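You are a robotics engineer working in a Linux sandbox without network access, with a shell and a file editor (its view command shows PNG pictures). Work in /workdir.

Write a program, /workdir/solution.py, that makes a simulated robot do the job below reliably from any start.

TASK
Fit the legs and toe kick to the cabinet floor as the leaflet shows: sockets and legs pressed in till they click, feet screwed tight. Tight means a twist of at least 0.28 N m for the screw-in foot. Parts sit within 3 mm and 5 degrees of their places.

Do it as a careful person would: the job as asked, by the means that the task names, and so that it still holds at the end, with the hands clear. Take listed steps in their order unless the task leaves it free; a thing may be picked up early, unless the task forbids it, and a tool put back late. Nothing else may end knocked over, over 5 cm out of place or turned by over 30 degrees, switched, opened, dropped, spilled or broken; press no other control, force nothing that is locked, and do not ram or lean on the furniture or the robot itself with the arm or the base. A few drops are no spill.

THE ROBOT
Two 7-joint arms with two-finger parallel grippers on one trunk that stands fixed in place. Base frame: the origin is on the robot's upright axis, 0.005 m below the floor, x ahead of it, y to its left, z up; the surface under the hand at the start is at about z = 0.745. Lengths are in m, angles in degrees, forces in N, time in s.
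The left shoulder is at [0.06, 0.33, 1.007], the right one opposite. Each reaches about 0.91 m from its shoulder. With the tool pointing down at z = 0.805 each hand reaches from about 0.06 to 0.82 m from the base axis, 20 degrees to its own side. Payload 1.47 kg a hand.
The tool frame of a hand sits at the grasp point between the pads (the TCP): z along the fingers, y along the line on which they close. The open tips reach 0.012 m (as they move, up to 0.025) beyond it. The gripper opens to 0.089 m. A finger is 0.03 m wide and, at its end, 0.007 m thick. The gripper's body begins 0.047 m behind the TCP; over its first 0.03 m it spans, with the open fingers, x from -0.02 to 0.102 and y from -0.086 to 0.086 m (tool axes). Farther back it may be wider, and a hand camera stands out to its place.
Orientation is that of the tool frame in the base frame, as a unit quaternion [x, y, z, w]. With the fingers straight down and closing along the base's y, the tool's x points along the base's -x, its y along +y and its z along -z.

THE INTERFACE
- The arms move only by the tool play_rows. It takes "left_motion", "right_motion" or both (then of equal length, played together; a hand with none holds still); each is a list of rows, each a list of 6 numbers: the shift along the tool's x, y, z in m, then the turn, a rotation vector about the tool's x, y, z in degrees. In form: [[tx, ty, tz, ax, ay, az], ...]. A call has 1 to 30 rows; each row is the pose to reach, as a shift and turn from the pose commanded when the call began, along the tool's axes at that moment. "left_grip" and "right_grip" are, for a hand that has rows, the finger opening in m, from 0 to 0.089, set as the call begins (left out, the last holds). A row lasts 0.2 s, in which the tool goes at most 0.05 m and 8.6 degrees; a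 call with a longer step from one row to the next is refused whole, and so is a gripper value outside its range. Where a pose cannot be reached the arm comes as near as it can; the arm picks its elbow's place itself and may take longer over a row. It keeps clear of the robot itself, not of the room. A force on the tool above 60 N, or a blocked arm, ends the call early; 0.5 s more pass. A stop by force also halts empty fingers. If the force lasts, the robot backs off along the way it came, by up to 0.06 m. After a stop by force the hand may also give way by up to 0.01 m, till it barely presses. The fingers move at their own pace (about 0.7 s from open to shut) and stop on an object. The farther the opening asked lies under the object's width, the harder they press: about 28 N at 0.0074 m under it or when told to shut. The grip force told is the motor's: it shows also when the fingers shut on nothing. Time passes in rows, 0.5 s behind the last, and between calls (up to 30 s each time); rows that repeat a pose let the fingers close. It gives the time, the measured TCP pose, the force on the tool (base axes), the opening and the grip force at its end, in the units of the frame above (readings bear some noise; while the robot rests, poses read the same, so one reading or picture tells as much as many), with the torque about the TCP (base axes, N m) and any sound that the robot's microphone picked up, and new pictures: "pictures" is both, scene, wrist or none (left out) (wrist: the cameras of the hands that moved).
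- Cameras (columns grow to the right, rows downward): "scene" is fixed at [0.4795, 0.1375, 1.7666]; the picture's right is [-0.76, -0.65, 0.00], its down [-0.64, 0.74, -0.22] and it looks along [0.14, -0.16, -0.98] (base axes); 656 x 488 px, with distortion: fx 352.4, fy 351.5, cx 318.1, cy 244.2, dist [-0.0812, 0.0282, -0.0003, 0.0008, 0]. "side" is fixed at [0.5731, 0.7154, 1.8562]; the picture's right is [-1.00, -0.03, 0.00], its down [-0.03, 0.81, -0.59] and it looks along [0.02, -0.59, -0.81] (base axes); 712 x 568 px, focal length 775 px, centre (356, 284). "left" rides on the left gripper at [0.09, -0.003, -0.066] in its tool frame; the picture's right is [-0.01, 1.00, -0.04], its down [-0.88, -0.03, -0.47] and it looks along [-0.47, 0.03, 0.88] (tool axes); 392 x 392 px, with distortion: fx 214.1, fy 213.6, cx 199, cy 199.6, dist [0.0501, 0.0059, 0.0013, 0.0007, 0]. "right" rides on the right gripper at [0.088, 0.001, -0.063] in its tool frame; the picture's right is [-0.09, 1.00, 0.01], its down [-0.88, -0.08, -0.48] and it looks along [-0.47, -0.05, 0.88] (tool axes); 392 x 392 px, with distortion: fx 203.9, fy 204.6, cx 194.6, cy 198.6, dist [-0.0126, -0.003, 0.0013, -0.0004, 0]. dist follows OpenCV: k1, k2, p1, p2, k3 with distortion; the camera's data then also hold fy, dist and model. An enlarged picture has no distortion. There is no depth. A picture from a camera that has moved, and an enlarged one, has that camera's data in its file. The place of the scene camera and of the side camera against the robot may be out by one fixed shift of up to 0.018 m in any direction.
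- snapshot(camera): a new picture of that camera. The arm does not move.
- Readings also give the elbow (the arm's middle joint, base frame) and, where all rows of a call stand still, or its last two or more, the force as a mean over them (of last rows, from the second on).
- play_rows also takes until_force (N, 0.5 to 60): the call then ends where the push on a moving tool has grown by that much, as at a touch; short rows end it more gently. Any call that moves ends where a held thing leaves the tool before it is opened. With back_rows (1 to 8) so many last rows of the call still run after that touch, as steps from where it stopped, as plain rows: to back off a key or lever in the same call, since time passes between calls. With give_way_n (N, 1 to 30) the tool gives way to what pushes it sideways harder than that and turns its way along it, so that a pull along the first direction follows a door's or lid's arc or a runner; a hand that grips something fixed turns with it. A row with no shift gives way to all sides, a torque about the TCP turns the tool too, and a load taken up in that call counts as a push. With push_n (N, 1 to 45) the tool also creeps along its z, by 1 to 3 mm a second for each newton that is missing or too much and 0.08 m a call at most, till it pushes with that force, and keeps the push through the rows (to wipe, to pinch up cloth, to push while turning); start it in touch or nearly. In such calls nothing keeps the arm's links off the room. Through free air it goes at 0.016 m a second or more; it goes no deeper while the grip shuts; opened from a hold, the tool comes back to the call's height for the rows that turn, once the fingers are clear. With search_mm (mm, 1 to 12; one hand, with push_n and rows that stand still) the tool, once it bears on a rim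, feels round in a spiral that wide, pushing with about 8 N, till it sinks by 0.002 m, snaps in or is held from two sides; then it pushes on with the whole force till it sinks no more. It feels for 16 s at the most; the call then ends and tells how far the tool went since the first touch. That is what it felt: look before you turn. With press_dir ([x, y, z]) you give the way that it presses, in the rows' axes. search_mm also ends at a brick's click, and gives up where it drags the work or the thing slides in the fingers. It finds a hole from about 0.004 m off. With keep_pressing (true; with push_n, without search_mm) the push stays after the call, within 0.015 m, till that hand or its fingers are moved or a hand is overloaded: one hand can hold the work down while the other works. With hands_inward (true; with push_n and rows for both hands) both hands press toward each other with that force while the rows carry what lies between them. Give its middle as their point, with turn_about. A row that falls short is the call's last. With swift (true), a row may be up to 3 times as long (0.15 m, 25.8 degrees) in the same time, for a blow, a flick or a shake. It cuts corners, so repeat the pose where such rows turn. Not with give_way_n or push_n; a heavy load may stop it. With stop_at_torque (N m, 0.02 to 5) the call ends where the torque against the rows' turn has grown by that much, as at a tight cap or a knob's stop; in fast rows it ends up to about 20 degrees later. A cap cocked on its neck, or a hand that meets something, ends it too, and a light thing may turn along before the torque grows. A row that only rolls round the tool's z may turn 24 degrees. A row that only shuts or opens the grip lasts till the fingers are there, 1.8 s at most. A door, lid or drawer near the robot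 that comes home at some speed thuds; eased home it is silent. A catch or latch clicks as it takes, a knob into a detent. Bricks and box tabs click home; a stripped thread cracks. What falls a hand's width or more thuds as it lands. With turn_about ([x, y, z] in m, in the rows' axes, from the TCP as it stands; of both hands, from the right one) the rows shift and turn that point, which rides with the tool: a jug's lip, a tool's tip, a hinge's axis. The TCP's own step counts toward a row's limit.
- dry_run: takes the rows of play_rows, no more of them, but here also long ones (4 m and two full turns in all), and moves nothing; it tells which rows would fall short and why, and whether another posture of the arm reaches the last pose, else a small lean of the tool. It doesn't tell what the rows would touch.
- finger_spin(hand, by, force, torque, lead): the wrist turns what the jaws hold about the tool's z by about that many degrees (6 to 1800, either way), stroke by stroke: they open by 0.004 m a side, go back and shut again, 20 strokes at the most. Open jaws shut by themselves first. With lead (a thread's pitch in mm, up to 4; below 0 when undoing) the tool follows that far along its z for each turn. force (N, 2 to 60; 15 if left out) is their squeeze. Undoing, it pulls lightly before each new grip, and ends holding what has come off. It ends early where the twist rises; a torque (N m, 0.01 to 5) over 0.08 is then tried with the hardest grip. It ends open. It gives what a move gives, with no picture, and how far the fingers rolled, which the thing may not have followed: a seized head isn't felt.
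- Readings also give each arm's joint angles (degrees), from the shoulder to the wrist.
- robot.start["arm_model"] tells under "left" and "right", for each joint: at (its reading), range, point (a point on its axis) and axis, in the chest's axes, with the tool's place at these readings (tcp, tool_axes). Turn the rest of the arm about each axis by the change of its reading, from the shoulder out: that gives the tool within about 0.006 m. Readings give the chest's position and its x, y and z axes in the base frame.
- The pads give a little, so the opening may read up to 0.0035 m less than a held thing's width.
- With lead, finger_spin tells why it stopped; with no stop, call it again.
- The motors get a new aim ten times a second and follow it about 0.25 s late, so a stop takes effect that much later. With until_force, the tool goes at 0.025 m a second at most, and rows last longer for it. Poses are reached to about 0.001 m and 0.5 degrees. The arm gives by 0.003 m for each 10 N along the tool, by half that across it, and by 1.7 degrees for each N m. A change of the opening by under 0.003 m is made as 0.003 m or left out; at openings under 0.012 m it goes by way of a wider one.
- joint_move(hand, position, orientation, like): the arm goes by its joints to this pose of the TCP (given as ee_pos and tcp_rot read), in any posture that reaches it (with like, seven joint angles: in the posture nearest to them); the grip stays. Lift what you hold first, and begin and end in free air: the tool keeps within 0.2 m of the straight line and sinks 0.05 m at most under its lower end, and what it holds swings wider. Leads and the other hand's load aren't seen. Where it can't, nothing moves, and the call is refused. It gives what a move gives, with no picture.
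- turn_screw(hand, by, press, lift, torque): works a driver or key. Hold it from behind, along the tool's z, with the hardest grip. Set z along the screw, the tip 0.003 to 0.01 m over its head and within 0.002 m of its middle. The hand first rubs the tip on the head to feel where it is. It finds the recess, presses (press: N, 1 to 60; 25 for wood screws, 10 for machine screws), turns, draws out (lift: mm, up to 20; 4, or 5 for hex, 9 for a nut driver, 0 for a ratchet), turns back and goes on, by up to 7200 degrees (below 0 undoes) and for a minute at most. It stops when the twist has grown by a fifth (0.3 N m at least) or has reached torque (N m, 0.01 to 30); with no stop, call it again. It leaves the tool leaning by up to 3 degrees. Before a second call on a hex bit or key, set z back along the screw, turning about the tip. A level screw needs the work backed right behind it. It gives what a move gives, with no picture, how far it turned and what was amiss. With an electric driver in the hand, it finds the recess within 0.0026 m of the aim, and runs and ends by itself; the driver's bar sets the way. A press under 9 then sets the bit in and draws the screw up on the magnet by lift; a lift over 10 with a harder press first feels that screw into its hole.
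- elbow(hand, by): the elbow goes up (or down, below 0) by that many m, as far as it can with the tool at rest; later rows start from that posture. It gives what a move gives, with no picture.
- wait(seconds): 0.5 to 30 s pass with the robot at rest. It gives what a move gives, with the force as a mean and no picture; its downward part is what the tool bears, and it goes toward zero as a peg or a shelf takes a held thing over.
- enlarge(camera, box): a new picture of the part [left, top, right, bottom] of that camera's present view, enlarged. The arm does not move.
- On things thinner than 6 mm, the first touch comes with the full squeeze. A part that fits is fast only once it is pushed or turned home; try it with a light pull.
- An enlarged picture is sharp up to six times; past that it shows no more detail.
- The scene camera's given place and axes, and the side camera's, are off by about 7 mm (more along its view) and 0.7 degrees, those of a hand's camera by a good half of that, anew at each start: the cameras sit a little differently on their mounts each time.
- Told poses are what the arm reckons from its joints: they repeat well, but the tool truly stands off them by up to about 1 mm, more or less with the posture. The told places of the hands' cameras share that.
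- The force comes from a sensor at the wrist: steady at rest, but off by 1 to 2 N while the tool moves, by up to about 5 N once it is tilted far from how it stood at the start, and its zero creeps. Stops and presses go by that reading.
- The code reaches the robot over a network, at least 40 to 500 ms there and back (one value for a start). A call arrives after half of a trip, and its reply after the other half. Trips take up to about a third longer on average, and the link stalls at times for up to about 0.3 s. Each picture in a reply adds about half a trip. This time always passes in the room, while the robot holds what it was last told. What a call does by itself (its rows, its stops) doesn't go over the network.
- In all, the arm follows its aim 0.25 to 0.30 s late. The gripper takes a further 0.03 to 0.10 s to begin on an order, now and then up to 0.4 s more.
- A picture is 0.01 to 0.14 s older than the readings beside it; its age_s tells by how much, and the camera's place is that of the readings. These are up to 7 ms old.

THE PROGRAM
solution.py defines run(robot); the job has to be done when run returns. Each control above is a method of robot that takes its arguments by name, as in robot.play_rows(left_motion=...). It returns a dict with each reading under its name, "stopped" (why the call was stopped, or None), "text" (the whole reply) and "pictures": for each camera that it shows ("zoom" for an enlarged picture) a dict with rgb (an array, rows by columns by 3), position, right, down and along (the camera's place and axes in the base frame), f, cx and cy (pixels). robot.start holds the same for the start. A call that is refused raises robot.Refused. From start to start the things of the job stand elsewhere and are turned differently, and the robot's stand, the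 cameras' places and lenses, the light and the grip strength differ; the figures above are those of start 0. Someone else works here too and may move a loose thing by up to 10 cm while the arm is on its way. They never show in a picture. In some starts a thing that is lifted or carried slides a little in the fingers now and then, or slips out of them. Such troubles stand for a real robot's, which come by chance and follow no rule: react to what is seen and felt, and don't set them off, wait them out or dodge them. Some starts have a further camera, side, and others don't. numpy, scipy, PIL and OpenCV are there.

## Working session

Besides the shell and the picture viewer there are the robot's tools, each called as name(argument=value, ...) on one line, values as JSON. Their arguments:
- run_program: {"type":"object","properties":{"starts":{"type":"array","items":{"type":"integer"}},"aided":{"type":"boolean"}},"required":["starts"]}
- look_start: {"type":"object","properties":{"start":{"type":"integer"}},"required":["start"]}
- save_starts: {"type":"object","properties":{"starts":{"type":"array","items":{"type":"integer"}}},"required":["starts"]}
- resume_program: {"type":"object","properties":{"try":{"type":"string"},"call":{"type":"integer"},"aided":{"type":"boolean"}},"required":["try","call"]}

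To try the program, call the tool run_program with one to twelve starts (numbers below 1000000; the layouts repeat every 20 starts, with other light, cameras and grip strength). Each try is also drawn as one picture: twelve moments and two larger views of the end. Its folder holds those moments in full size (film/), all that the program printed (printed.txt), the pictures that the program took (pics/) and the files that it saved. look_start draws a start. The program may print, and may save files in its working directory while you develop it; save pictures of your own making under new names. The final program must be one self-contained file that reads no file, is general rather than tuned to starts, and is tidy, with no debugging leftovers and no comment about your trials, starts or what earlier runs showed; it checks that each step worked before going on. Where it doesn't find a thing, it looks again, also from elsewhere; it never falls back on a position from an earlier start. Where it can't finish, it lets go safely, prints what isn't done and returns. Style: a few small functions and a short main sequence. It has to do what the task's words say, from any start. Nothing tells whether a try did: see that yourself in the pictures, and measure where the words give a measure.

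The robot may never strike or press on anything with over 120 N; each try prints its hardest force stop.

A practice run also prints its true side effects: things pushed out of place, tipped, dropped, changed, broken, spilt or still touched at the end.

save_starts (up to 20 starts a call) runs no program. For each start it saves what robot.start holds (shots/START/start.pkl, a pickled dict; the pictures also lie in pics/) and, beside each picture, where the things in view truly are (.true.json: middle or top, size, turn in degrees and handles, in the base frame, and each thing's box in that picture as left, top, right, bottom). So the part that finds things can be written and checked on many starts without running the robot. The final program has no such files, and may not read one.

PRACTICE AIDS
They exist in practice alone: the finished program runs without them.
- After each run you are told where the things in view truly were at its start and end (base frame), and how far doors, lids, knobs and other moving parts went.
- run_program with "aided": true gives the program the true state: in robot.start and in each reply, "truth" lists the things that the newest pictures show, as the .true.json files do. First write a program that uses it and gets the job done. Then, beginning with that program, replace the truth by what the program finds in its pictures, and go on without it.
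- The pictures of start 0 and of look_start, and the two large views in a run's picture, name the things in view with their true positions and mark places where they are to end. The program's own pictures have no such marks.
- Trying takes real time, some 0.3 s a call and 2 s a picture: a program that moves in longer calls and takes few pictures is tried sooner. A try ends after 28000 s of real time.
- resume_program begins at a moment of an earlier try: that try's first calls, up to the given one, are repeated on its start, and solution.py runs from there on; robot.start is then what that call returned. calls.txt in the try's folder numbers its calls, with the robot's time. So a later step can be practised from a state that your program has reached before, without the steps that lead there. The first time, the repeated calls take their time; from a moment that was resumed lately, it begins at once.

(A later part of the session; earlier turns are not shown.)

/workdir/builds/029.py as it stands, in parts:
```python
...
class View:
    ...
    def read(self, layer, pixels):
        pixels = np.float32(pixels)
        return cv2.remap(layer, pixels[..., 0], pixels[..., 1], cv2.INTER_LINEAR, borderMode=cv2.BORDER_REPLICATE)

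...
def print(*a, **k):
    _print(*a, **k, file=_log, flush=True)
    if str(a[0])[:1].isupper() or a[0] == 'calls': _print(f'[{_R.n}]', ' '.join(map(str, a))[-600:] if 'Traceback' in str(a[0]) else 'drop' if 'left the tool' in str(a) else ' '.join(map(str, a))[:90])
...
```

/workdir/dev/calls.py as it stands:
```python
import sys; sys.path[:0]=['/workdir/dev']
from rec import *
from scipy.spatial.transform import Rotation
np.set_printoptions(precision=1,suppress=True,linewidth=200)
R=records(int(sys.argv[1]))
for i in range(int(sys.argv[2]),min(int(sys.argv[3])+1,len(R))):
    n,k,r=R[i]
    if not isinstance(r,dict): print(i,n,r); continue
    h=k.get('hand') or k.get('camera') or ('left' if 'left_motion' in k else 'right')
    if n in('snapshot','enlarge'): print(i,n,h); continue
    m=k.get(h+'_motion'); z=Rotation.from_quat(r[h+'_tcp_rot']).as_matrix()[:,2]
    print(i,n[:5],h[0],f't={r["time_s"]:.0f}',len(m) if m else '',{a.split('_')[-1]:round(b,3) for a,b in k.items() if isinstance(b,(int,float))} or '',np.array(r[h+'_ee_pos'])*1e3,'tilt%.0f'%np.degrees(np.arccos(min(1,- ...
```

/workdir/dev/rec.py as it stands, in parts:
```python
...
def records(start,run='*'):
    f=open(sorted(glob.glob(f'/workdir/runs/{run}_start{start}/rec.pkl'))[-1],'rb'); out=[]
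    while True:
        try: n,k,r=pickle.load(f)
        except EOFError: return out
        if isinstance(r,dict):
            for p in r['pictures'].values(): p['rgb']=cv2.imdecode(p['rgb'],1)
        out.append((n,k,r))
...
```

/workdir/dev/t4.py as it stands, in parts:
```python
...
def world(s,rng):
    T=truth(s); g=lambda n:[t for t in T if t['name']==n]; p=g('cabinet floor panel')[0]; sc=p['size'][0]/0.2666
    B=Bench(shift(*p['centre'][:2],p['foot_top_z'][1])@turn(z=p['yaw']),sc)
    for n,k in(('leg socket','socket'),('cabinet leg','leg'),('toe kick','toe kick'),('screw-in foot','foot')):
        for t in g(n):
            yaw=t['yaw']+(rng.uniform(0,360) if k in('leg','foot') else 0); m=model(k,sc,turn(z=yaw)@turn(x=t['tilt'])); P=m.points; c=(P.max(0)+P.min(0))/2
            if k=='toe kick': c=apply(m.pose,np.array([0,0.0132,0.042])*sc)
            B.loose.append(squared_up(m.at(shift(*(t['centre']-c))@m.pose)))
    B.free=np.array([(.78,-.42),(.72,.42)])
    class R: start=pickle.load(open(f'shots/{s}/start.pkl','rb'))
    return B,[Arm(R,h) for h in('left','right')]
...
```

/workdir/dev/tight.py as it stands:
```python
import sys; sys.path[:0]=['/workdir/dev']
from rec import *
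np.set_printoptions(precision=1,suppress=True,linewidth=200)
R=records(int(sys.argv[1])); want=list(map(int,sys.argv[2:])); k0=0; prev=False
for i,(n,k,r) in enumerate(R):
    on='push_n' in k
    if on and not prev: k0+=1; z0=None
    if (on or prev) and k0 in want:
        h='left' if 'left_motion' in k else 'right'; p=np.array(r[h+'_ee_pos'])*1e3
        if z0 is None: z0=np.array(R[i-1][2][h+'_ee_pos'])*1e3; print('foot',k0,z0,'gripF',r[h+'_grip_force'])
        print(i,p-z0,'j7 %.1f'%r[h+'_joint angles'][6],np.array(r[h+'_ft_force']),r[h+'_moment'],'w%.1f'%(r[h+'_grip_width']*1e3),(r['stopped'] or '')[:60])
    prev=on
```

```bash
cd /workdir
for s in 75 93 82 67 114 101 106 109 111 112; do echo "== $s"; grep -A12 "toe kick \[" runs/029_start$s/log.txt | grep -E "toe kick|lower|track_load" | cut -c1-120; grep -m1 -o "s=[0-9.]* \[[^]]*\]" runs/029_start$s/log.txt; done
```

```text
== 75
[448 t=959] right toe kick [0.6256 0.0145] -> 0 tilts 0 0 67
   454 lower straddle -0.2
   460 lower gauge 10.5
   462 track_load 0.66 -0.7 0.5 0.0 -0.0 0.1 -0.1
   465 lower insert 0.4
   473 lower straddle 0.8
s=0.9223 [ 0.4075 -0.0177  0.7449]
== 93
[302 t=598] left toe kick [0.6614 0.11  ] -> 0 tilts 0 0 84
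   310 lower straddle -0.1
   318 lower gauge 11.4
   320 track_load 0.64 0.1 -0.1 0.0 -0.1 -0.3 0.0
   323 lower insert 2.0
   331 lower straddle 0.2
s=1.0742 [0.4182 0.0914 0.756 ]
== 82
[335 t=657] right toe kick [ 0.6099 -0.0428] -> 0 tilts 0 0 64
   340 lower straddle -0.1
   346 lower gauge 10.8
   348 track_load 0.56 -0.3 0.6 0.0 0.1 -0.3 0.0
   351 lower insert 0.8
   359 lower straddle 0.5
s=0.9372 [ 0.3892 -0.0172  0.7584]
== 67
[312 t=620] left toe kick [0.7291 0.1108] -> 0 tilts 15 15 133
   320 lower straddle 0.1
   329 lower gauge 11.9
   331 track_load 0.50 -0.2 0.1 -0.0 -0.0 0.0 0.0
   334 lower insert 0.5
   343 lower straddle -0.7
s=1.0524 [0.4728 0.0759 0.7506]
== 114
[322 t=668] left toe kick [0.6917 0.0747] -> 0 tilts 0 0 84
   330 lower straddle 0.3
   339 lower gauge 11.5
   341 track_load 0.60 -0.9 0.0 0.0 -0.0 -0.0 0.1
   344 lower insert 0.5
   352 lower straddle 0.1
s=1.0325 [0.4683 0.0701 0.7581]
== 101
[388 t=774] right toe kick [0.5908 0.0493] -> 0 tilts 0 0 82
   393 lower straddle 0.6
   402 lower gauge 11.4
   404 track_load 0.57 0.7 0.0 0.0 0.1 -0.0 -0.1
   407 lower insert 0.3
   415 lower straddle 0.2
s=1.0264 [0.3611 0.0111 0.7557]
== 106
[306 t=554] right toe kick [0.6918 0.0029] -> 0 tilts 15 15 111
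   312 lower straddle 0.5
   318 lower gauge 10.7
   320 track_load 0.62 0.1 0.7 0.0 0.0 0.2 0.0
   323 lower insert 1.0
   331 lower straddle -0.2
s=1.0566 [ 0.4753 -0.0437  0.7569]
== 109
[338 t=750] right toe kick [ 0.7114 -0.1123] -> 0 tilts 0 0 71
   343 lower straddle 0.3
   349 lower gauge 11.4
   351 track_load 0.61 0.1 0.1 0.0 -0.0 0.1 0.0
   354 lower insert 0.5
   362 lower straddle -0.2
s=0.9878 [ 0.4906 -0.0439  0.7432]
== 111
[282 t=489] left toe kick [0.6825 0.0464] -> 0 tilts 0 0 88
   290 lower straddle -0.2
   298 lower gauge 11.8
   300 track_load 0.52 -0.4 -0.7 -0.0 -0.1 0.0 0.0
   303 lower insert -0.1
   311 lower straddle -0.7
s=0.9738 [0.4446 0.0144 0.7489]
== 112
[322 t=605] right toe kick [0.6053 0.0858] -> 0 tilts 0 0 67
   327 lower straddle 0.1
   333 lower gauge 11.2
   335 track_load 0.57 0.6 -0.2 -0.0 0.0 -0.1 -0.1
   338 lower insert 0.4
   346 lower straddle -0.5
s=0.9613 [0.4043 0.1107 0.7475]
```

```bash
cd /workdir && cat > dev/final.py <<'EOF'
import sys; sys.path[:0]=['/workdir/dev']
from rec import *
import re
# usage: final.py RUN START... -> heights over the panel centre, divided by the scale
for s in map(int,sys.argv[2:]):
    R=records(s,sys.argv[1])
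    sc=float(re.search(r's=([0-9.]+)',open(f'/workdir/runs/{sys.argv[1]}_start{s}/log.txt').read()).group(1))
    last={}
    T=next(r['truth'] for _,_,r in R[::-1] if isinstance(r,dict) and r.get('truth'))
    P=[t for t in T if 'floor' in t['name'] or 'panel' in t['name']][0]
    out=[]
    for n in ('leg socket','cabinet leg','toe','screw-in foot'):
        out.append(n[:8]+' '+' '.join('%.1f'%((t['centre'][2]-P['centre'][2])/sc*1e3)+('/t%.1f'%t['tilt'] if t['tilt']>0.6 else '') for t in T if n in t['name'] and 'board' not in t['name'].replace(n,'')))
    print(s,'s=%.3f'%sc,' | '.join(out))
EOF
python3 dev/final.py 029 75 93 82 67 114 101 106 109 111 112 2>&1 | head -20; python3 dev/tight.py 67 1 4 2>&1 | head -50
```

```text
75 s=0.922 leg sock 17.3 17.3 17.3 17.3 | cabinet  53.1 53.1 53.1 53.1 | toe 52.0 | screw-in 94.3 94.3 94.3 94.3
93 s=1.074 leg sock 16.8 16.8 16.8 16.8 | cabinet  52.1 52.1 52.1 52.1 | toe 53.1/t1.0 | screw-in 94.0 94.0 94.0 94.0
82 s=0.937 leg sock 17.1 17.1 17.1 17.1 | cabinet  52.3 52.3 52.3 52.3 | toe 50.1 | screw-in 93.9 93.9 93.9 93.9
67 s=1.052 leg sock 17.1 17.1 17.1 17.1 | cabinet  52.3 52.3 52.3 52.3 | toe 51.3 | screw-in 94.1 94.1 94.1 94.1
114 s=1.032 leg sock 16.5 16.5 16.5 16.5 | cabinet  52.3 52.3 52.3 52.3 | toe 50.4 | screw-in 93.9 93.9 93.9 93.9
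101 s=1.026 leg sock 17.5 17.5 17.5 17.5 | cabinet  52.6 52.6 52.6 52.6 | toe 51.6 | screw-in 94.5 94.5 94.5 94.5
106 s=1.057 leg sock 17.0 17.0 17.0 17.0 | cabinet  52.1 52.1 52.1 52.1 | toe 50.2 | screw-in 93.7 93.7 -682.4/t96.0 93.7
109 s=0.988 leg sock 17.2 17.2 17.2 17.2 | cabinet  52.6 52.6 52.6 52.6 | toe 50.6 | screw-in 94.1 94.1 94.1 94.1
111 s=0.974 leg sock 16.4 16.4 16.4 16.4 | cabinet  51.3 51.3 51.3 51.3 | toe 50.3 | screw-in 93.4 93.4 93.4 93.4
112 s=0.961 leg sock 17.7 17.7 17.7 17.7 | cabinet  52.0 52.0 52.0 52.0 | toe 51.0 | screw-in 94.7 94.7 94.7 94.7
foot 1 [575.4  11.7 876.8] gripF 28.0
373 [ 0.9 -0.7 -0.3] j7 74.8 [-7.8  4.9 23.2] [0.33, 0.59, -0.17] w55.5 
374 [ 1.3 -0.9 -0.6] j7 72.8 [-7.1  4.7 23. ] [0.3, 0.6, 0.19] w56.1 
375 [ 1.8 -1.2 -1. ] j7 71.0 [-5.   4.  22.4] [0.35, 0.53, 0.2] w56.1 
376 [ 1.9 -1.2 -1.1] j7 68.6 [-6.6  4.8 24.1] [0.22, 0.47, 0.24] w56.1 
377 [ 1.9 -1.1 -1.2] j7 66.0 [-6.7  4.6 24.1] [0.25, 0.45, 0.27] w56.1 
378 [ 1.8 -1.2 -1.3] j7 64.0 [-6.6  4.7 24. ] [0.2, 0.46, 0.28] w56.1 
379 [ 1.8 -1.2 -1.4] j7 61.6 [-6.4  4.8 24. ] [0.26, 0.42, 0.28] w56.1 
380 [ 1.9 -1.2 -1.5] j7 59.6 [-6.3  5.2 24.4] [0.21, 0.43, 0.29] w56.1 
381 [ 2.3 -1.1 -3.5] j7 56.8 [-4.9  3.9 21.1] [0.17, 0.35, 0.22] w56.4 
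382 [ 2.3 -0.8 -5. ] j7 55.2 [-2.2  1.8 14.4] [0.07, 0.31, 0.6] w56.4 
383 [ 2.  -0.7 -4.9] j7 55.1 [ 3.7 -1.6  1.9] [-0.13, 0.1, 0.59] w56.4 
384 [ 0.1  0.  -5.9] j7 54.1 [ 1.4 -0.3  0.4] [0.05, 0.21, 0.0] w68.8 
foot 4 [393.7 -22.  876.1] gripF 28.1
522 [0.2 0.3 0. ] j7 -93.3 [-6.8 -5.9 15.5] [-0.13, 0.13, -0.21] w56.1 
523 [0.1 0.4 0. ] j7 -91.5 [-5.8 -5.6 13.6] [-0.09, 0.09, 0.19] w56.1 
524 [ 0.2  0.4 -0.1] j7 -89.3 [-6.8 -6.3 15.4] [-0.13, 0.05, 0.22] w56.1 
525 [ 0.3  0.4 -0.1] j7 -86.6 [-6.9 -6.1 15.6] [-0.12, 0.1, 0.22] w56.1 
526 [ 0.2  0.4 -0.2] j7 -84.0 [-6.5 -6.3 15.5] [-0.11, 0.12, 0.29] w56.1 
527 [ 0.4  0.3 -0.3] j7 -81.7 [-6.6 -6.2 15.6] [-0.14, 0.11, 0.32] w56.1 
528 [ 0.2  0.4 -0.4] j7 -79.2 [-6.4 -5.7 15.3] [-0.19, 0.18, 0.35] w56.1 
529 [ 0.5  0.3 -0.5] j7 -77.1 [-6.2 -6.1 15.7] [-0.16, 0.12, 0.36] w56.1 
530 [ 0.4  0.5 -0.5] j7 -74.3 [-6.5 -6.2 15.4] [-0.15, 0.11, 0.37] w56.1 
531 [ 0.5  0.3 -0.6] j7 -71.9 [-6.5 -6.6 15.6] [-0.14, 0.11, 0.42] w56.1 
532 [ 0.1  0.5 -1. ] j7 -69.7 [-3.7 -4.1 12.6] [-0.09, 0.09, 0.55] w56.1 
533 [-0.1  0.3 -0.9] j7 -69.7 [1.2 0.6 1.7] [0.05, -0.16, 0.58] w56.1 
534 [-0.3 -0.2 -1.6] j7 -68.7 [-0.4 -0.2 -0.6] [0.01, -0.07, -0.01] w68.8 
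```

```bash
cd /workdir && python3 dev/calls.py 93 317 326; python3 - <<'EOF'
import sys; sys.path[:0]=['/workdir/dev']
from rec import *
for s,calls in (93,(0,320,329,400)),(75,(0,462,471)),(106,(0,320,329)),(101,(404,413)):
  R=records(s)
  for i in calls:
    T=next(r['truth'] for _,_,r in R[i::-1] if isinstance(r,dict) and r.get('truth'))
    for t in T:
        if 'toe' in t['name'] or 'floor' in t['name']: print(s,i,t['name'],np.round(np.array(t['centre'])*1e3,1),t['tilt'],t['yaw'],np.round(np.array(t['size'])*1e3,1))
for s,i in (93,323),(75,465),(106,323),(101,407),(82,351),(111,303):
  R=records(s)
  for n,k,r in R[i-1:i+2]:
    h='left' if 'left_motion' in k else 'right'
    print(s,np.round(np.array(r[h+'_ee_pos'])*1e3,1),r[h+'_ft_force'],r[h+'_moment'],(r['stopped'] or '')[:150])
EOF
```

```text
317 play_ l t=627 2  [492.6  87.4 932. ] tilt0 F [ 0.   0.4 -3.2] w17.1  
318 play_ l t=632 25 {'force': 4} [492.   86.8 896.2] tilt0 F [ 0.2  0.1 -1.8] w17.1  and): the force on the tool changed by as muc
319 play_ l t=633 3  [500.7  86.4 911.3] tilt0 F [ 0.2  0.3 -3.3] w17.1  
320 snapshot left
321 play_ l t=635 2  [500.3  87.  902.9] tilt0 F [ 0.   0.3 -3.3] w17.1  
322 play_ l t=637 2  [499.4  86.7 898.2] tilt1 F [ 0.   0.3 -3.2] w17.1  
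323 play_ l t=643 23 {'force': 11} [500.5  85.9 857.4] tilt1 F [-0.8  0.9  1.8] w17.1  
324 play_ l t=645 1 {'grip': 0.044} [500.   85.9 857.6] tilt1 F [0.2 0.2 0.4] w43.7  
325 play_ l t=652 1 {'grip': 0.07} [500.   86.2 857.5] tilt1 F [0.1 0.4 0.3] w70.7  
326 play_ l t=653 3  [500.2  85.8 904.8] tilt0 F [0.  0.3 0.1] w70.7  
93 0 cabinet floor panel [418.  91. 756.] 0 -93.0 [287. 268.  19.]
93 0 toe kick [632. 116. 815.] 0 -102.0 [325.  76.  90.]
93 320 cabinet floor panel [414.  90. 756.] 0 -93.0 [287. 268.  19.]
93 320 toe kick [471.  87. 866.] 0 -93.0 [325.  76.  90.]
93 320 toe kick parts board [649. 112. 766.] 0 -102.0 [344.  97.  39.]
93 329 cabinet floor panel [414.  90. 756.] 0 -93.0 [287. 268.  19.]
93 329 toe kick [471.  86. 813.] 1 -93.0 [325.  76.  90.]
93 329 toe kick parts board [649. 112. 766.] 0 -102.0 [344.  97.  39.]
93 400 cabinet floor panel [415.  90. 756.] 0 -93.0 [287. 268.  19.]
93 400 toe kick [472.  87. 813.] 1 -93.0 [325.  76.  90.]
93 400 toe kick parts board [649. 112. 766.] 0 -102.0 [344.  97.  39.]
75 0 cabinet floor panel [408. -17. 744.] 0 -87.0 [247. 231.  17.]
75 0 toe kick [601.  12. 795.] 0 -85.0 [280.  65.  78.]
75 0 toe kick parts board [615.  14. 753.] 0 -85.0 [296.  83.  33.]
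75 462 cabinet floor panel [405. -19. 744.] 0 -88.0 [247. 231.  17.]
75 462 toe kick [453. -16. 841.] 0 -87.0 [280.  65.  78.]
75 462 toe kick parts board [615.  14. 753.] 0 -85.0 [296.  83.  33.]
75 471 cabinet floor panel [405. -19. 744.] 0 -88.0 [247. 231.  17.]
75 471 toe kick [452. -16. 792.] 0 -88.0 [280.  65.  78.]
75 471 toe kick parts board [615.  14. 753.] 0 -85.0 [296.  83.  33.]
106 0 cabinet floor panel [475. -44. 757.] 0 -83.0 [282. 264.  19.]
106 0 toe kick [663.   0. 815.] 0 -84.0 [320.  74.  89.]
106 320 cabinet floor panel [472. -40. 757.] 0 -83.0 [282. 264.  19.]
106 320 toe kick [528. -34. 865.] 0 -84.0 [320.  74.  89.]
106 320 toe kick parts board [678.   2. 766.] 0 -85.0 [338.  95.  38.]
106 329 cabinet floor panel [472. -40. 757.] 0 -83.0 [282. 264.  19.]
106 329 toe kick [527. -34. 810.] 0 -83.0 [320.  74.  89.]
106 329 toe kick parts board [678.   2. 766.] 0 -85.0 [338.  95.  38.]
101 404 cabinet floor panel [356.   8. 755.] 0 -178.0 [274. 256.  18.]
101 404 toe kick [357. -47. 862.] 0 -178.0 [311.  72.  86.]
101 404 toe kick parts board [578.  47. 765.] 0 -82.0 [328.  92.  37.]
101 413 cabinet floor panel [356.   8. 755.] 0 -178.0 [274. 256.  18.]
101 413 toe kick [358. -46. 808.] 0 -178.0 [311.  72.  86.]
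101 413 toe kick parts board [578.  47. 765.] 0 -82.0 [328.  92.  37.]
93 [499.4  86.7 898.2] [0.0, 0.3, -3.2] [-0.05, 0.0, 0.0] 
93 [500.5  85.9 857.4] [-0.8, 0.9, 1.8] [-0.02, 0.12, 0.04] 
93 [500.   85.9 857.6] [0.2, 0.2, 0.4] [-0.03, 0.02, 0.0] 
75 [478.4 -16.5 871.7] [-0.7, 0.4, -2.3] [-0.07, -0.11, 0.0] 
75 [478.  -16.5 833.6] [-1.4, 0.4, 1.0] [-0.17, -0.03, -0.03] 
75 [478.  -16.5 833.7] [-0.5, 0.2, 0.4] [-0.04, -0.08, 0.0] 
106 [556.3 -34.3 901.9] [-0.2, -0.4, -4.7] [0.05, -0.04, -0.02] 
106 [556.3 -34.9 859.7] [-0.2, -0.7, -3.8] [0.14, -0.01, 0.01] 
106 [556.3 -34.9 859.2] [-0.4, -0.5, -0.3] [0.1, -0.05, -0.02] 
101 [358.7 -73.2 894.8] [0.0, -0.6, -2.7] [0.07, -0.01, 0.0] 
101 [358.9 -73.7 852.8] [-0.1, -0.7, -2.7] [0.07, -0.06, -0.01] 
101 [359.2 -73.8 853. ] [0.0, -0.6, 0.6] [0.08, -0.01, 0.0] 
82 [460.2 -35.6 887. ] [-0.8, -0.7, -2.3] [0.11, -0.12, 0.01] 
82 [460.2 -35.8 848.9] [-1.0, -0.2, -0.9] [-0.03, -0.07, -0.03] 
82 [460.2 -35.7 847.9] [-0.8, -0.8, 0.2] [0.11, -0.12, 0.01] 
111 [516.7   3.5 881.7] [0.2, 0.2, -1.4] [-0.03, 0.03, 0.01] 
111 [517.    4.1 841.5] [0.0, 0.3, -1.0] [0.06, 0.01, 0.04] 
111 [517.1   4.  841.6] [0.1, 0.2, 0.5] [-0.03, 0.01, 0.01] 
```

```bash
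cd /workdir && awk '/^\[4[5-9][0-9]|^\[5[0-9][0-9]/{p=1} p' runs/029_start82/log.txt | grep -v -E "tighten|stroke" | head -60 | cut -c1-200; cat runs/029_start82/printed.txt | head -12
```

```text
[458 t=907] left foot [ 0.325  -0.3644] -> 2 tilts 15 15 141
   462 pick 0.73 -0.5 2.3 0.1 0.0 0.0 -1.2
   464 lower straddle -0.5
   469 track_panel 0.80 0.5 0.4 0.0 0.0 0.0 0.3
   469 track_panel 0.80 0.5 0.4 0.0 0.0 0.0 0.3
   471 lower gauge 10.2
   473 track_load 0.63 -2.0 0.1 -0.0 0.0 0.1 -0.4
   473 track_panel 0.79 0.1 0.1 0.0 0.0 0.0 -0.0
   473 track_panel 0.79 0.1 0.1 0.0 0.0 0.0 -0.0
   476 lower insert 10.4
   481 track_panel 0.78 -0.4 -0.1 0.0 0.0 0.0 -0.0
   481 track_panel 0.78 -0.4 -0.1 0.0 0.0 0.0 -0.0
   483 lower reach_over -0.1
[509 t=1012] left foot [ 0.407  -0.2058] -> 1 tilts 11 65 515
   514 pick 0.76 -0.0 2.3 -0.0 0.7 0.1 -0.2
   516 lower straddle -0.1
   523 track_panel 0.36 -1.9 -0.8 0.0 0.0 0.0 -0.4
   523 track_panel 0.35 -1.5 -1.3 0.0 0.0 0.0 -0.7
   525 lower gauge 13.0
   527 track_load 0.59 -2.0 0.2 0.0 -0.0 -0.1 -1.0
   527 track_panel 0.20 1.5 0.4 0.0 0.0 0.0 0.2
   527 track_panel 0.20 1.9 0.7 0.0 0.0 0.0 0.3
   532 lower put_down 4.1
Setback: the panel is not where it was
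   563 track_panel 0.80 1.8 0.7 0.0 0.0 0.0 0.4
   563 track_panel 0.80 1.8 0.7 0.0 0.0 0.0 0.4
   563 track_panel 0.80 0.4 0.5 0.0 0.0 0.0 0.4
   563 track_panel 0.80 0.4 0.5 0.0 0.0 0.0 0.4
[563] survey s=0.9372 [ 0.3854 -0.0175  0.7584] f54(409,-207,-3)
[563 t=1104] right foot [ 0.4086 -0.2071] -> 1 tilts 11 65 523
   569 pick 0.76 -0.5 1.0 -0.0 0.6 -0.7 0.2
   571 lower straddle 0.3
   577 track_panel 0.44 1.6 -1.7 0.0 0.0 0.0 0.3
   577 track_panel 0.44 1.6 -2.0 0.0 0.0 0.0 0.2
   579 lower gauge 11.3
   581 track_load 0.67 1.8 1.0 -0.0 0.0 0.1 0.1
   581 track_panel 0.16 -1.1 0.8 0.0 0.0 0.0 -0.2
   581 track_panel 0.15 -1.2 0.8 0.0 0.0 0.0 -0.3
   585 lower put_down 2.0
Setback: the panel is not where it was
   613 track_panel 0.74 -1.4 1.3 0.0 0.0 0.0 -0.4
   613 track_panel 0.74 -1.4 1.3 0.0 0.0 0.0 -0.4
   613 track_panel 0.74 0.6 0.0 0.0 0.0 0.0 -0.4
   613 track_panel 0.74 0.6 0.0 0.0 0.0 0.0 -0.4
[613] survey s=0.9372 [ 0.3856 -0.018   0.7584] f54(409,-209,-2)
[613 t=1213] left foot [ 0.4092 -0.2093] -> 1 tilts 14 45 439
   617 pick 0.68 1.1 1.4 -0.0 0.2 0.4 -1.7
   619 lower straddle 0.7
   625 track_panel 0.72 -0.3 1.4 0.0 0.0 0.0 0.3
   625 track_panel 0.72 -0.3 1.4 0.0 0.0 0.0 0.3
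   627 lower gauge 12.4
   629 track_load 0.57 2.3 -0.5 -0.0 0.0 0.1 1.1
   629 track_panel 0.74 0.1 -0.2 0.0 0.0 0.0 -0.0
   629 track_panel 0.74 0.1 -0.2 0.0 0.0 0.0 -0.0
   632 lower insert 10.7
   639 track_panel 0.85 -0.3 -1.0 0.0 0.0 0.0 -0.3
   639 track_panel 0.85 -0.3 -1.0 0.0 0.0 0.0 -0.3
   641 lower reach_over -0.1
All parts are fitted.
calls 673 sim 1359.3 real 1701 cpu 188
[176] drop
[534] Setback: the panel is not where it was
[587] Setback: the panel is not where it was
[673] All parts are fitted.
[673] calls 673 sim 1359.3 real 1701 cpu 188
```

```bash
cd /workdir && cat src/b_vision.py; cat dev/show.py | head -30
```

```text
# ---------------------------------------------------------------- pictures

EDGE_BIAS = 0.03  # slack, in pixels, for blur that moves all edges in or out alike


class View:
    """An undistorted picture. Wood is warm (red over blue) even in shadow; the parts are neutral."""

    def __init__(self, picture, correction=np.eye(4), fingers=None):
        self.focal = np.array([picture["f"], picture.get("fy", picture["f"])])
        self.centre = np.array([picture["cx"], picture["cy"]]) - 0.5
        lens = np.r_[np.c_[np.diag(self.focal), self.centre], [[0, 0, 1]]]
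        self.size = np.array(picture["rgb"].shape[1::-1])
        source = cv2.initUndistortRectifyMap(lens, np.array(picture.get("dist", [0.0] * 5)), None, lens,
                                             self.size.tolist(), cv2.CV_32FC1)
        rgb = cv2.remap(np.float32(picture["rgb"]), *source, cv2.INTER_LINEAR, borderMode=cv2.BORDER_REPLICATE)
        self.rgb = cv2.GaussianBlur(rgb, (0, 0), 0.7)
        self.warmth = np.log((self.rgb[..., 0] + 8) / (self.rgb[..., 2] + 8))
        self.light = np.log(self.rgb.mean(axis=2) + 12)
        self.neutral = np.clip((np.percentile(self.warmth, 5) + 0.3 - self.warmth) / 0.15, 0, 1)
        self.grey = self.neutral * np.clip((np.percentile(self.light, 90) - 0.15 - self.light) / 0.35, 0, 1)
        self.white = self.neutral - self.grey
        pale_wood = np.percentile(self.light[self.neutral <= self.neutral.min()], 70)
        self.table = (1 - self.neutral) * (self.light > pale_wood - 0.2)
        axes = Rotation.from_matrix(np.c_[picture["right"], picture["down"], picture["along"]]).as_matrix()
        self.pose = frame(picture["position"], axes) @ correction
        self.fingers = [normals for _, normals, _ in fingers.cones(self.eye)] if fingers else []

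    @property
    def eye(self):
        return self.pose[:3, 3]

    def project(self, points, pose=None):
        local = apply(inverse(self.pose if pose is None else pose), points)
        return local[..., :2] / np.maximum(local[..., 2:], 1e-3) * self.focal + self.centre

    def on_level(self, pixels, z):
        rays = np.c_[(pixels - self.centre) / self.focal, np.ones(len(pixels))] @ self.pose[:3, :3].T
        return self.eye + rays * (z - self.eye[2]) / rays[:, 2:]

    def read(self, layer, pixels):
        pixels = np.float32(pixels)
        return cv2.remap(layer, pixels[..., 0], pixels[..., 1], cv2.INTER_LINEAR, borderMode=cv2.BORDER_REPLICATE)

    def blinds(self, things=()):
        """The sight planes round the fingers and round other things that may hide something."""
        return self.fingers + [normals for thing in things for _, normals, _ in thing.cones(self.eye)]

    def shows(self, points, blinds):
        pixels, rays = self.project(points), points - self.eye
        shown = ((pixels > 6) & (pixels < self.size - 7)).all(axis=-1)
        rays = rays / length(rays)[..., None]
        for normals in blinds:
            shown[shown] = (rays[shown] @ normals.T).max(axis=-1) > 0.008
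        return shown


def outline(view, things, blinds, above=0.0):
    """Points on the visible outline of the things, their outward directions in the picture, and which are white."""
    cones = [(*cone, thing) for thing in things for cone in thing.cones(view.eye, white_tops=True)
             if not cone[2].mark or (view.eye - cone[0][0]) @ thing.pose[:3, 2] > 0.3 * length(view.eye - cone[0][0])]
    points, outward, owner = [], [], []
    for index, (rim, normals, solid, _) in enumerate(cones):
        loop = np.vstack([rim, rim[:1]])
        run = np.r_[0, np.cumsum(length(np.diff(loop, axis=0)))]
        ticks = np.arange(0.001, run[-1], 0.004 if solid.white else 0.002)
        points.append(np.transpose([np.interp(ticks, run, column) for column in loop.T]))
        outward.append(normals[np.searchsorted(run, ticks) - 1] @ view.pose[:3, :2])
        owner.append(np.full(len(ticks), index))
    points, outward, owner = map(np.concatenate, (points, outward, owner))
    keep = view.shows(points, blinds) & (points[:, 2] > above)
    for index, (rim, normals, solid, thing) in enumerate(cones):
        if solid.white:
            facing = np.cross(rim[1] - rim[0], rim[-1] - rim[0])
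            in_front = (points - rim[0]) @ facing / ((view.eye - rim[0]) @ facing) > -1e-3
        else:
            in_front = np.array([cone[2].mark and cone[3] is thing for cone in cones])[owner] | (owner == index)
        keep &= solid.mark | in_front | (((points - view.eye) @ normals.T).max(axis=1) > 2e-4)
    white = np.array([cone[2].white for cone in cones])[owner]
    return points[keep], outward[keep] / length(outward[keep])[:, None], white[keep]


def edge_offsets(view, pixels, outward, white, reach, either):
    """How many pixels outward of each outline point the nearest fitting edge lies; NaN where there is none."""
    steps = np.arange(-np.ceil(reach) - 4, np.ceil(reach) + 4.1, 0.5)
    lines = pixels[:, None] + steps[:, None] * outward[:, None]
    warmth, light, rgb = (view.read(layer, lines) for layer in (view.warmth, view.light, view.rgb))
    warmer = np.maximum(warmth[:, 8:] - warmth[:, :-8], 0) / 0.3
    contrast = (light[:, 8:] - light[:, :-8]) * np.where(white, -1, 1)[:, None] / 0.7
    contrast = np.maximum(contrast, -contrast * either)
    strength = np.hypot(warmer, contrast)[:, 4:-4]
    best = np.argmax(np.tanh(strength) * (1 - 0.5 * (steps[8:-8] / steps[8]) ** 2), axis=1)
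    rows, near = np.arange(len(pixels))[:, None], best[:, None] + 8 + np.arange(-6, 7)
    jump = rgb[rows, near[:, -1:]] - rgb[rows, near[:, :1]]
    slope = ((rgb[rows, near + 1] - rgb[rows, near - 1]) * jump).sum(axis=2)
    slope = np.maximum(slope - 0.5 * slope.max(axis=1, keepdims=True), 1e-9)
    offsets = (slope * steps[near]).sum(axis=1) / slope.sum(axis=1)
    return np.where(strength[rows[:, 0], best] > 0.35, offsets, np.nan)


def fit(views, things, slack, axes=np.eye(3), others=(), above=0.0, reaches=(0.006, 0.004, 0.002, 0.001), either=False):
    """Move the things together until their outlines lie on the views' edges.

    `slack` is how far they may be expected to be off along and about the `axes`.
    With `either`, a dark thing's background may be darker still.
    Returns the first thing at its fitted pose, and the share of the outline that was found.
    """
    pivot, slack = frame(things[0].middle, axes), np.array(slack, float)
    blinds = [view.blinds(others) for view in views]
    amounts, move, share = np.zeros(7), np.eye(4), 0.0
    for reach in reaches:
        slopes, misses, spans = [], [], []
        for view, blind in zip(views, blinds):
            points, outward, white = outline(view, [thing.at(move @ thing.pose) for thing in things], blind, above)
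            if len(points) < 8:
                continue
            pixels, arms = view.project(points), points - apply(move, pivot[:3, 3])
            span = np.clip(reach * view.focal[0] / np.median(length(points - view.eye)), 2, 40)
            motions = [*axes.T, *(np.radians(np.cross(axis, arms)) for axis in axes.T)]
            rates = [((view.project(points + 1e-3 * scale * motion) - pixels) * outward).sum(axis=1) * 1e3
                     for scale, motion in zip(slack, motions)]
            slopes.append(np.c_[np.transpose(rates), np.full(len(points), EDGE_BIAS)])
            misses.append(edge_offsets(view, pixels, outward, white, span, either) - EDGE_BIAS * amounts[6])
            spans.append(np.full(len(points), span))
        if not slopes:
            return things[0], 0.0
        slopes, misses, spans = map(np.concatenate, (slopes, misses, spans))
        misses, step = np.nan_to_num(misses, nan=1e3), np.zeros(7)
        for narrowing in (1.5, 1.0, 0.7, 0.7):
            weighted = slopes.T * np.maximum(1 - ((misses - slopes @ step) / (narrowing * spans)) ** 2, 0) ** 2
            step = np.linalg.solve(weighted @ slopes + np.eye(7), weighted @ misses - amounts)
        amounts += step
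        move = pivot @ from_row(amounts[:6] * slack) @ inverse(pivot)
        share = np.exp(-((misses - slopes @ step) / (0.6 * spans)) ** 2).sum() / (len(spans) + 6 * len(views))
    return things[0].at(move @ things[0].pose), share
import sys; sys.path[:0]=['dev']
from off import *
ims=[]
for a in sys.argv[1:]:
    s,ns=a.split(':'); ns=list(map(int,ns.split(','))); F=[x for x in fits(int(s),['pick','track_load','track_panel']) if x['n'] in ns]
    for n in ns:
        X=[x for x in F if x['n']==n]; T=[[t.at(x['got'].pose@inverse(x['things'][0].pose)@t.pose) for t in x['things']] for x in X]
        ims.append(label(draw(X[0]['view'],T,k=1.3),f'{s}:{n}'))
sheet(ims,3)
```

```bash
cd /workdir && rm -f v/a.png; python3 dev/show.py 82:523,527,581 2>&1 | tail -3
```

```text
(no output)
```

View /workdir/v/a.png

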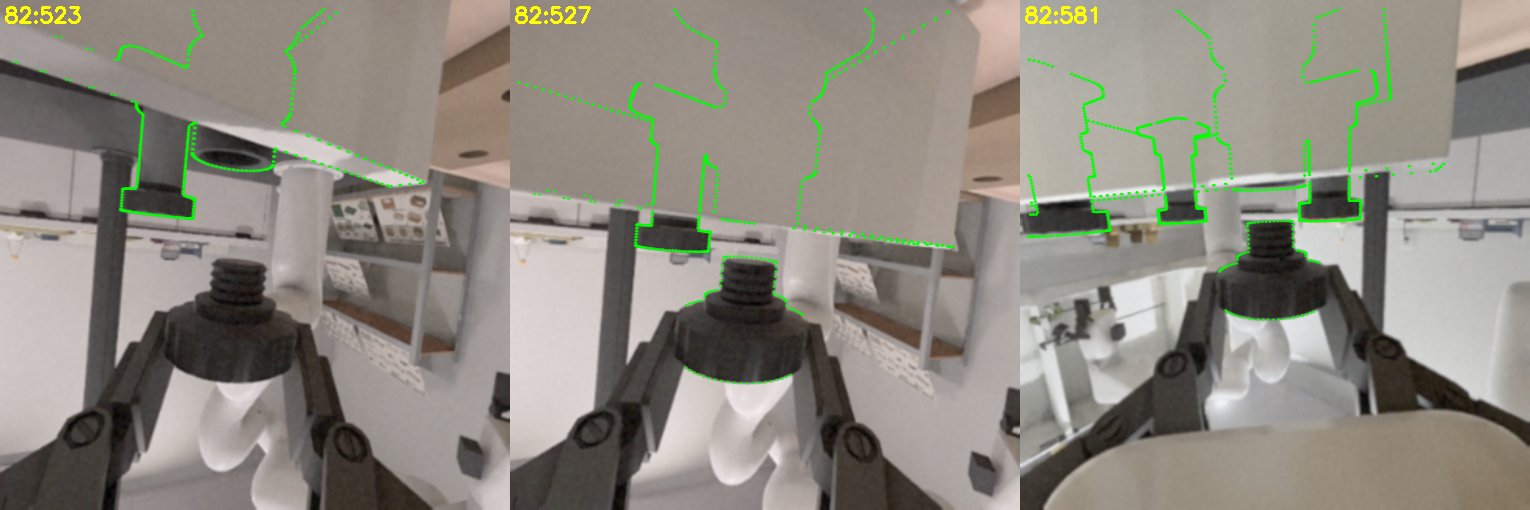

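```bash
cd /workdir && cat dev/sub.py dev/drops.py; (time python3 dev/drops.py 018 019 020 022 023 026 028 029) 2>&1 | cut -c1-220 | head -70
```

```text
def sub(f,*pairs):
    s=open(f).read()
    for a,b in zip(pairs[::2],pairs[1::2]):
        assert a in s,(f,a); s=s.replace(a,b)
    open(f,'w').write(s)
def cut(f,a,b,new):
    s=open(f).read(); i=s.index(a); j=s.index(b,i) if b else len(s); open(f,'w').write(s[:i]+new+s[j:])
import sys,pickle,glob,numpy as np
def recs(f):
    f=open(f,'rb')
    while True:
        try: yield pickle.load(f)
        except EOFError: return
for f in sorted(sum([glob.glob(f'/workdir/runs/{int(a):03d}_*/rec.pkl') for a in sys.argv[1:]],[])):
    R=[(n,k,{a:b for a,b in r.items() if a!='pictures'} if isinstance(r,dict) else {}) for n,k,r in recs(f)]
    for i,(n,k,r) in enumerate(R):
        if 'left the tool' in str(r.get('stopped')):
            h=k.get('hand') or ('left' if 'left_motion' in k else 'right'); g=next(j for j in range(i,0,-1) if R[j][1].get(h+'_grip')==0)
            p0,p=np.array(R[g][2][h+'_ee_pos']),np.array(r[h+'_ee_pos']); T=lambda j:[t for t in R[j][2].get('truth') or [] if 'board' not in t['name'] and 'panel' not in t['name']]
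            t0=min(T(g),key=lambda t:np.linalg.norm(t['centre']-p0)); O=[t['centre'] for t in T(g) if t is not t0]
            t1=min((t for t in T(min(i+3,len(R)-1)) if t['name']==t0['name'] and np.linalg.norm(np.array(O+[[0,0,0]])-t['centre'],axis=1).min()>.005),key=lambda t:np.linalg.norm(t['centre']-p),default=t0)
            print(f.split('/')[-2],i,'call+%d'%(i-g),n[:4],t0['name'].split()[-1],'hand',((p-p0)*1e3).round(),'part',((np.array(t1['centre'])-t0['centre'])*1e3).round(),t0['tilt'],'->',t1['tilt'])
018_start0 93 call+2 join socket hand [-125. -121.   27.] part [-115. -113.    7.] 0 -> 0
018_start0 202 call+1 play leg hand [ 0.  1. 30.] part [-9.  3.  0.] 90 -> 90
019_start22 267 call+1 play leg hand [-1. -0. 30.] part [-16.   7.   0.] 90 -> 90
019_start26 183 call+2 play leg hand [ -0.   0. 109.] part [-14. -26.   0.] 90 -> 90
019_start28 162 call+2 play leg hand [  0.   1. 129.] part [-49. -22.   0.] 90 -> 90
019_start28 210 call+2 play leg hand [ -1.  -0. 122.] part [-61. -14.   0.] 90 -> 90
020_start22 127 call+4 join socket hand [  72. -418.   48.] part [  71. -421.    6.] 0 -> 0
020_start22 206 call+4 join socket hand [-138. -397.   48.] part [-136. -397.    6.] 0 -> 0
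020_start38 164 call+2 play leg hand [  0.  -0. 181.] part [ 65. 100.   0.] 90 -> 90
020_start38 380 call+1 play foot hand [-0. -0. 30.] part [1. 1. 0.] 0 -> 0
023_start41 123 call+4 play socket hand [ 0. -1. 40.] part [5. 0. 0.] 1 -> 0
023_start41 173 call+6 play socket hand [-5. -8. 15.] part [-3. -7. -9.] 0 -> 0
023_start45 312 call+0 play socket hand [0. 0. 0.] part [0. 0. 0.] 26 -> 26
026_start61 427 call+1 play kick hand [-0. -0. 30.] part [-1.  1.  0.] 0 -> 0
026_start62 268 call+2 play leg hand [  1.  -0. 149.] part [ 26. -38.   0.] 90 -> 90
028_start75 271 call+2 play leg hand [  0.   0. 127.] part [-33. -52.   0.] 90 -> 90
028_start78 462 call+1 play foot hand [ 0. -0. 30.] part [ 0. -1.  0.] 0 -> 0
028_start94 190 call+2 play leg hand [-1. -0. 38.] part [ 5. -1.  0.] 90 -> 90
028_start94 237 call+3 play leg hand [  -5. -109.   29.] part [-41. -80.   0.] 90 -> 90
028_start95 216 call+3 join leg hand [-58. -17.  65.] part [-38. -46.  14.] 90 -> 61
029_start106 334 call+2 join foot hand [-106.   94.  135.] part [-71. 102.  12.] 0 -> 53
029_start106 373 call+3 join foot hand [-41. -21. 133.] part [-1159. -1477.  -750.] 54 -> 96
029_start75 163 call+8 play socket hand [  70. -260.   19.] part [  71. -257.   -3.] 0 -> 0
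029_start75 270 call+2 play leg hand [ 0. -0. 37.] part [26.  7.  0.] 90 -> 90
029_start82 176 call+2 play leg hand [ -0.  -0. 101.] part [  6. -52.   0.] 90 -> 90

real	0m4.703s
user	0m3.655s
sys	0m0.918s
```

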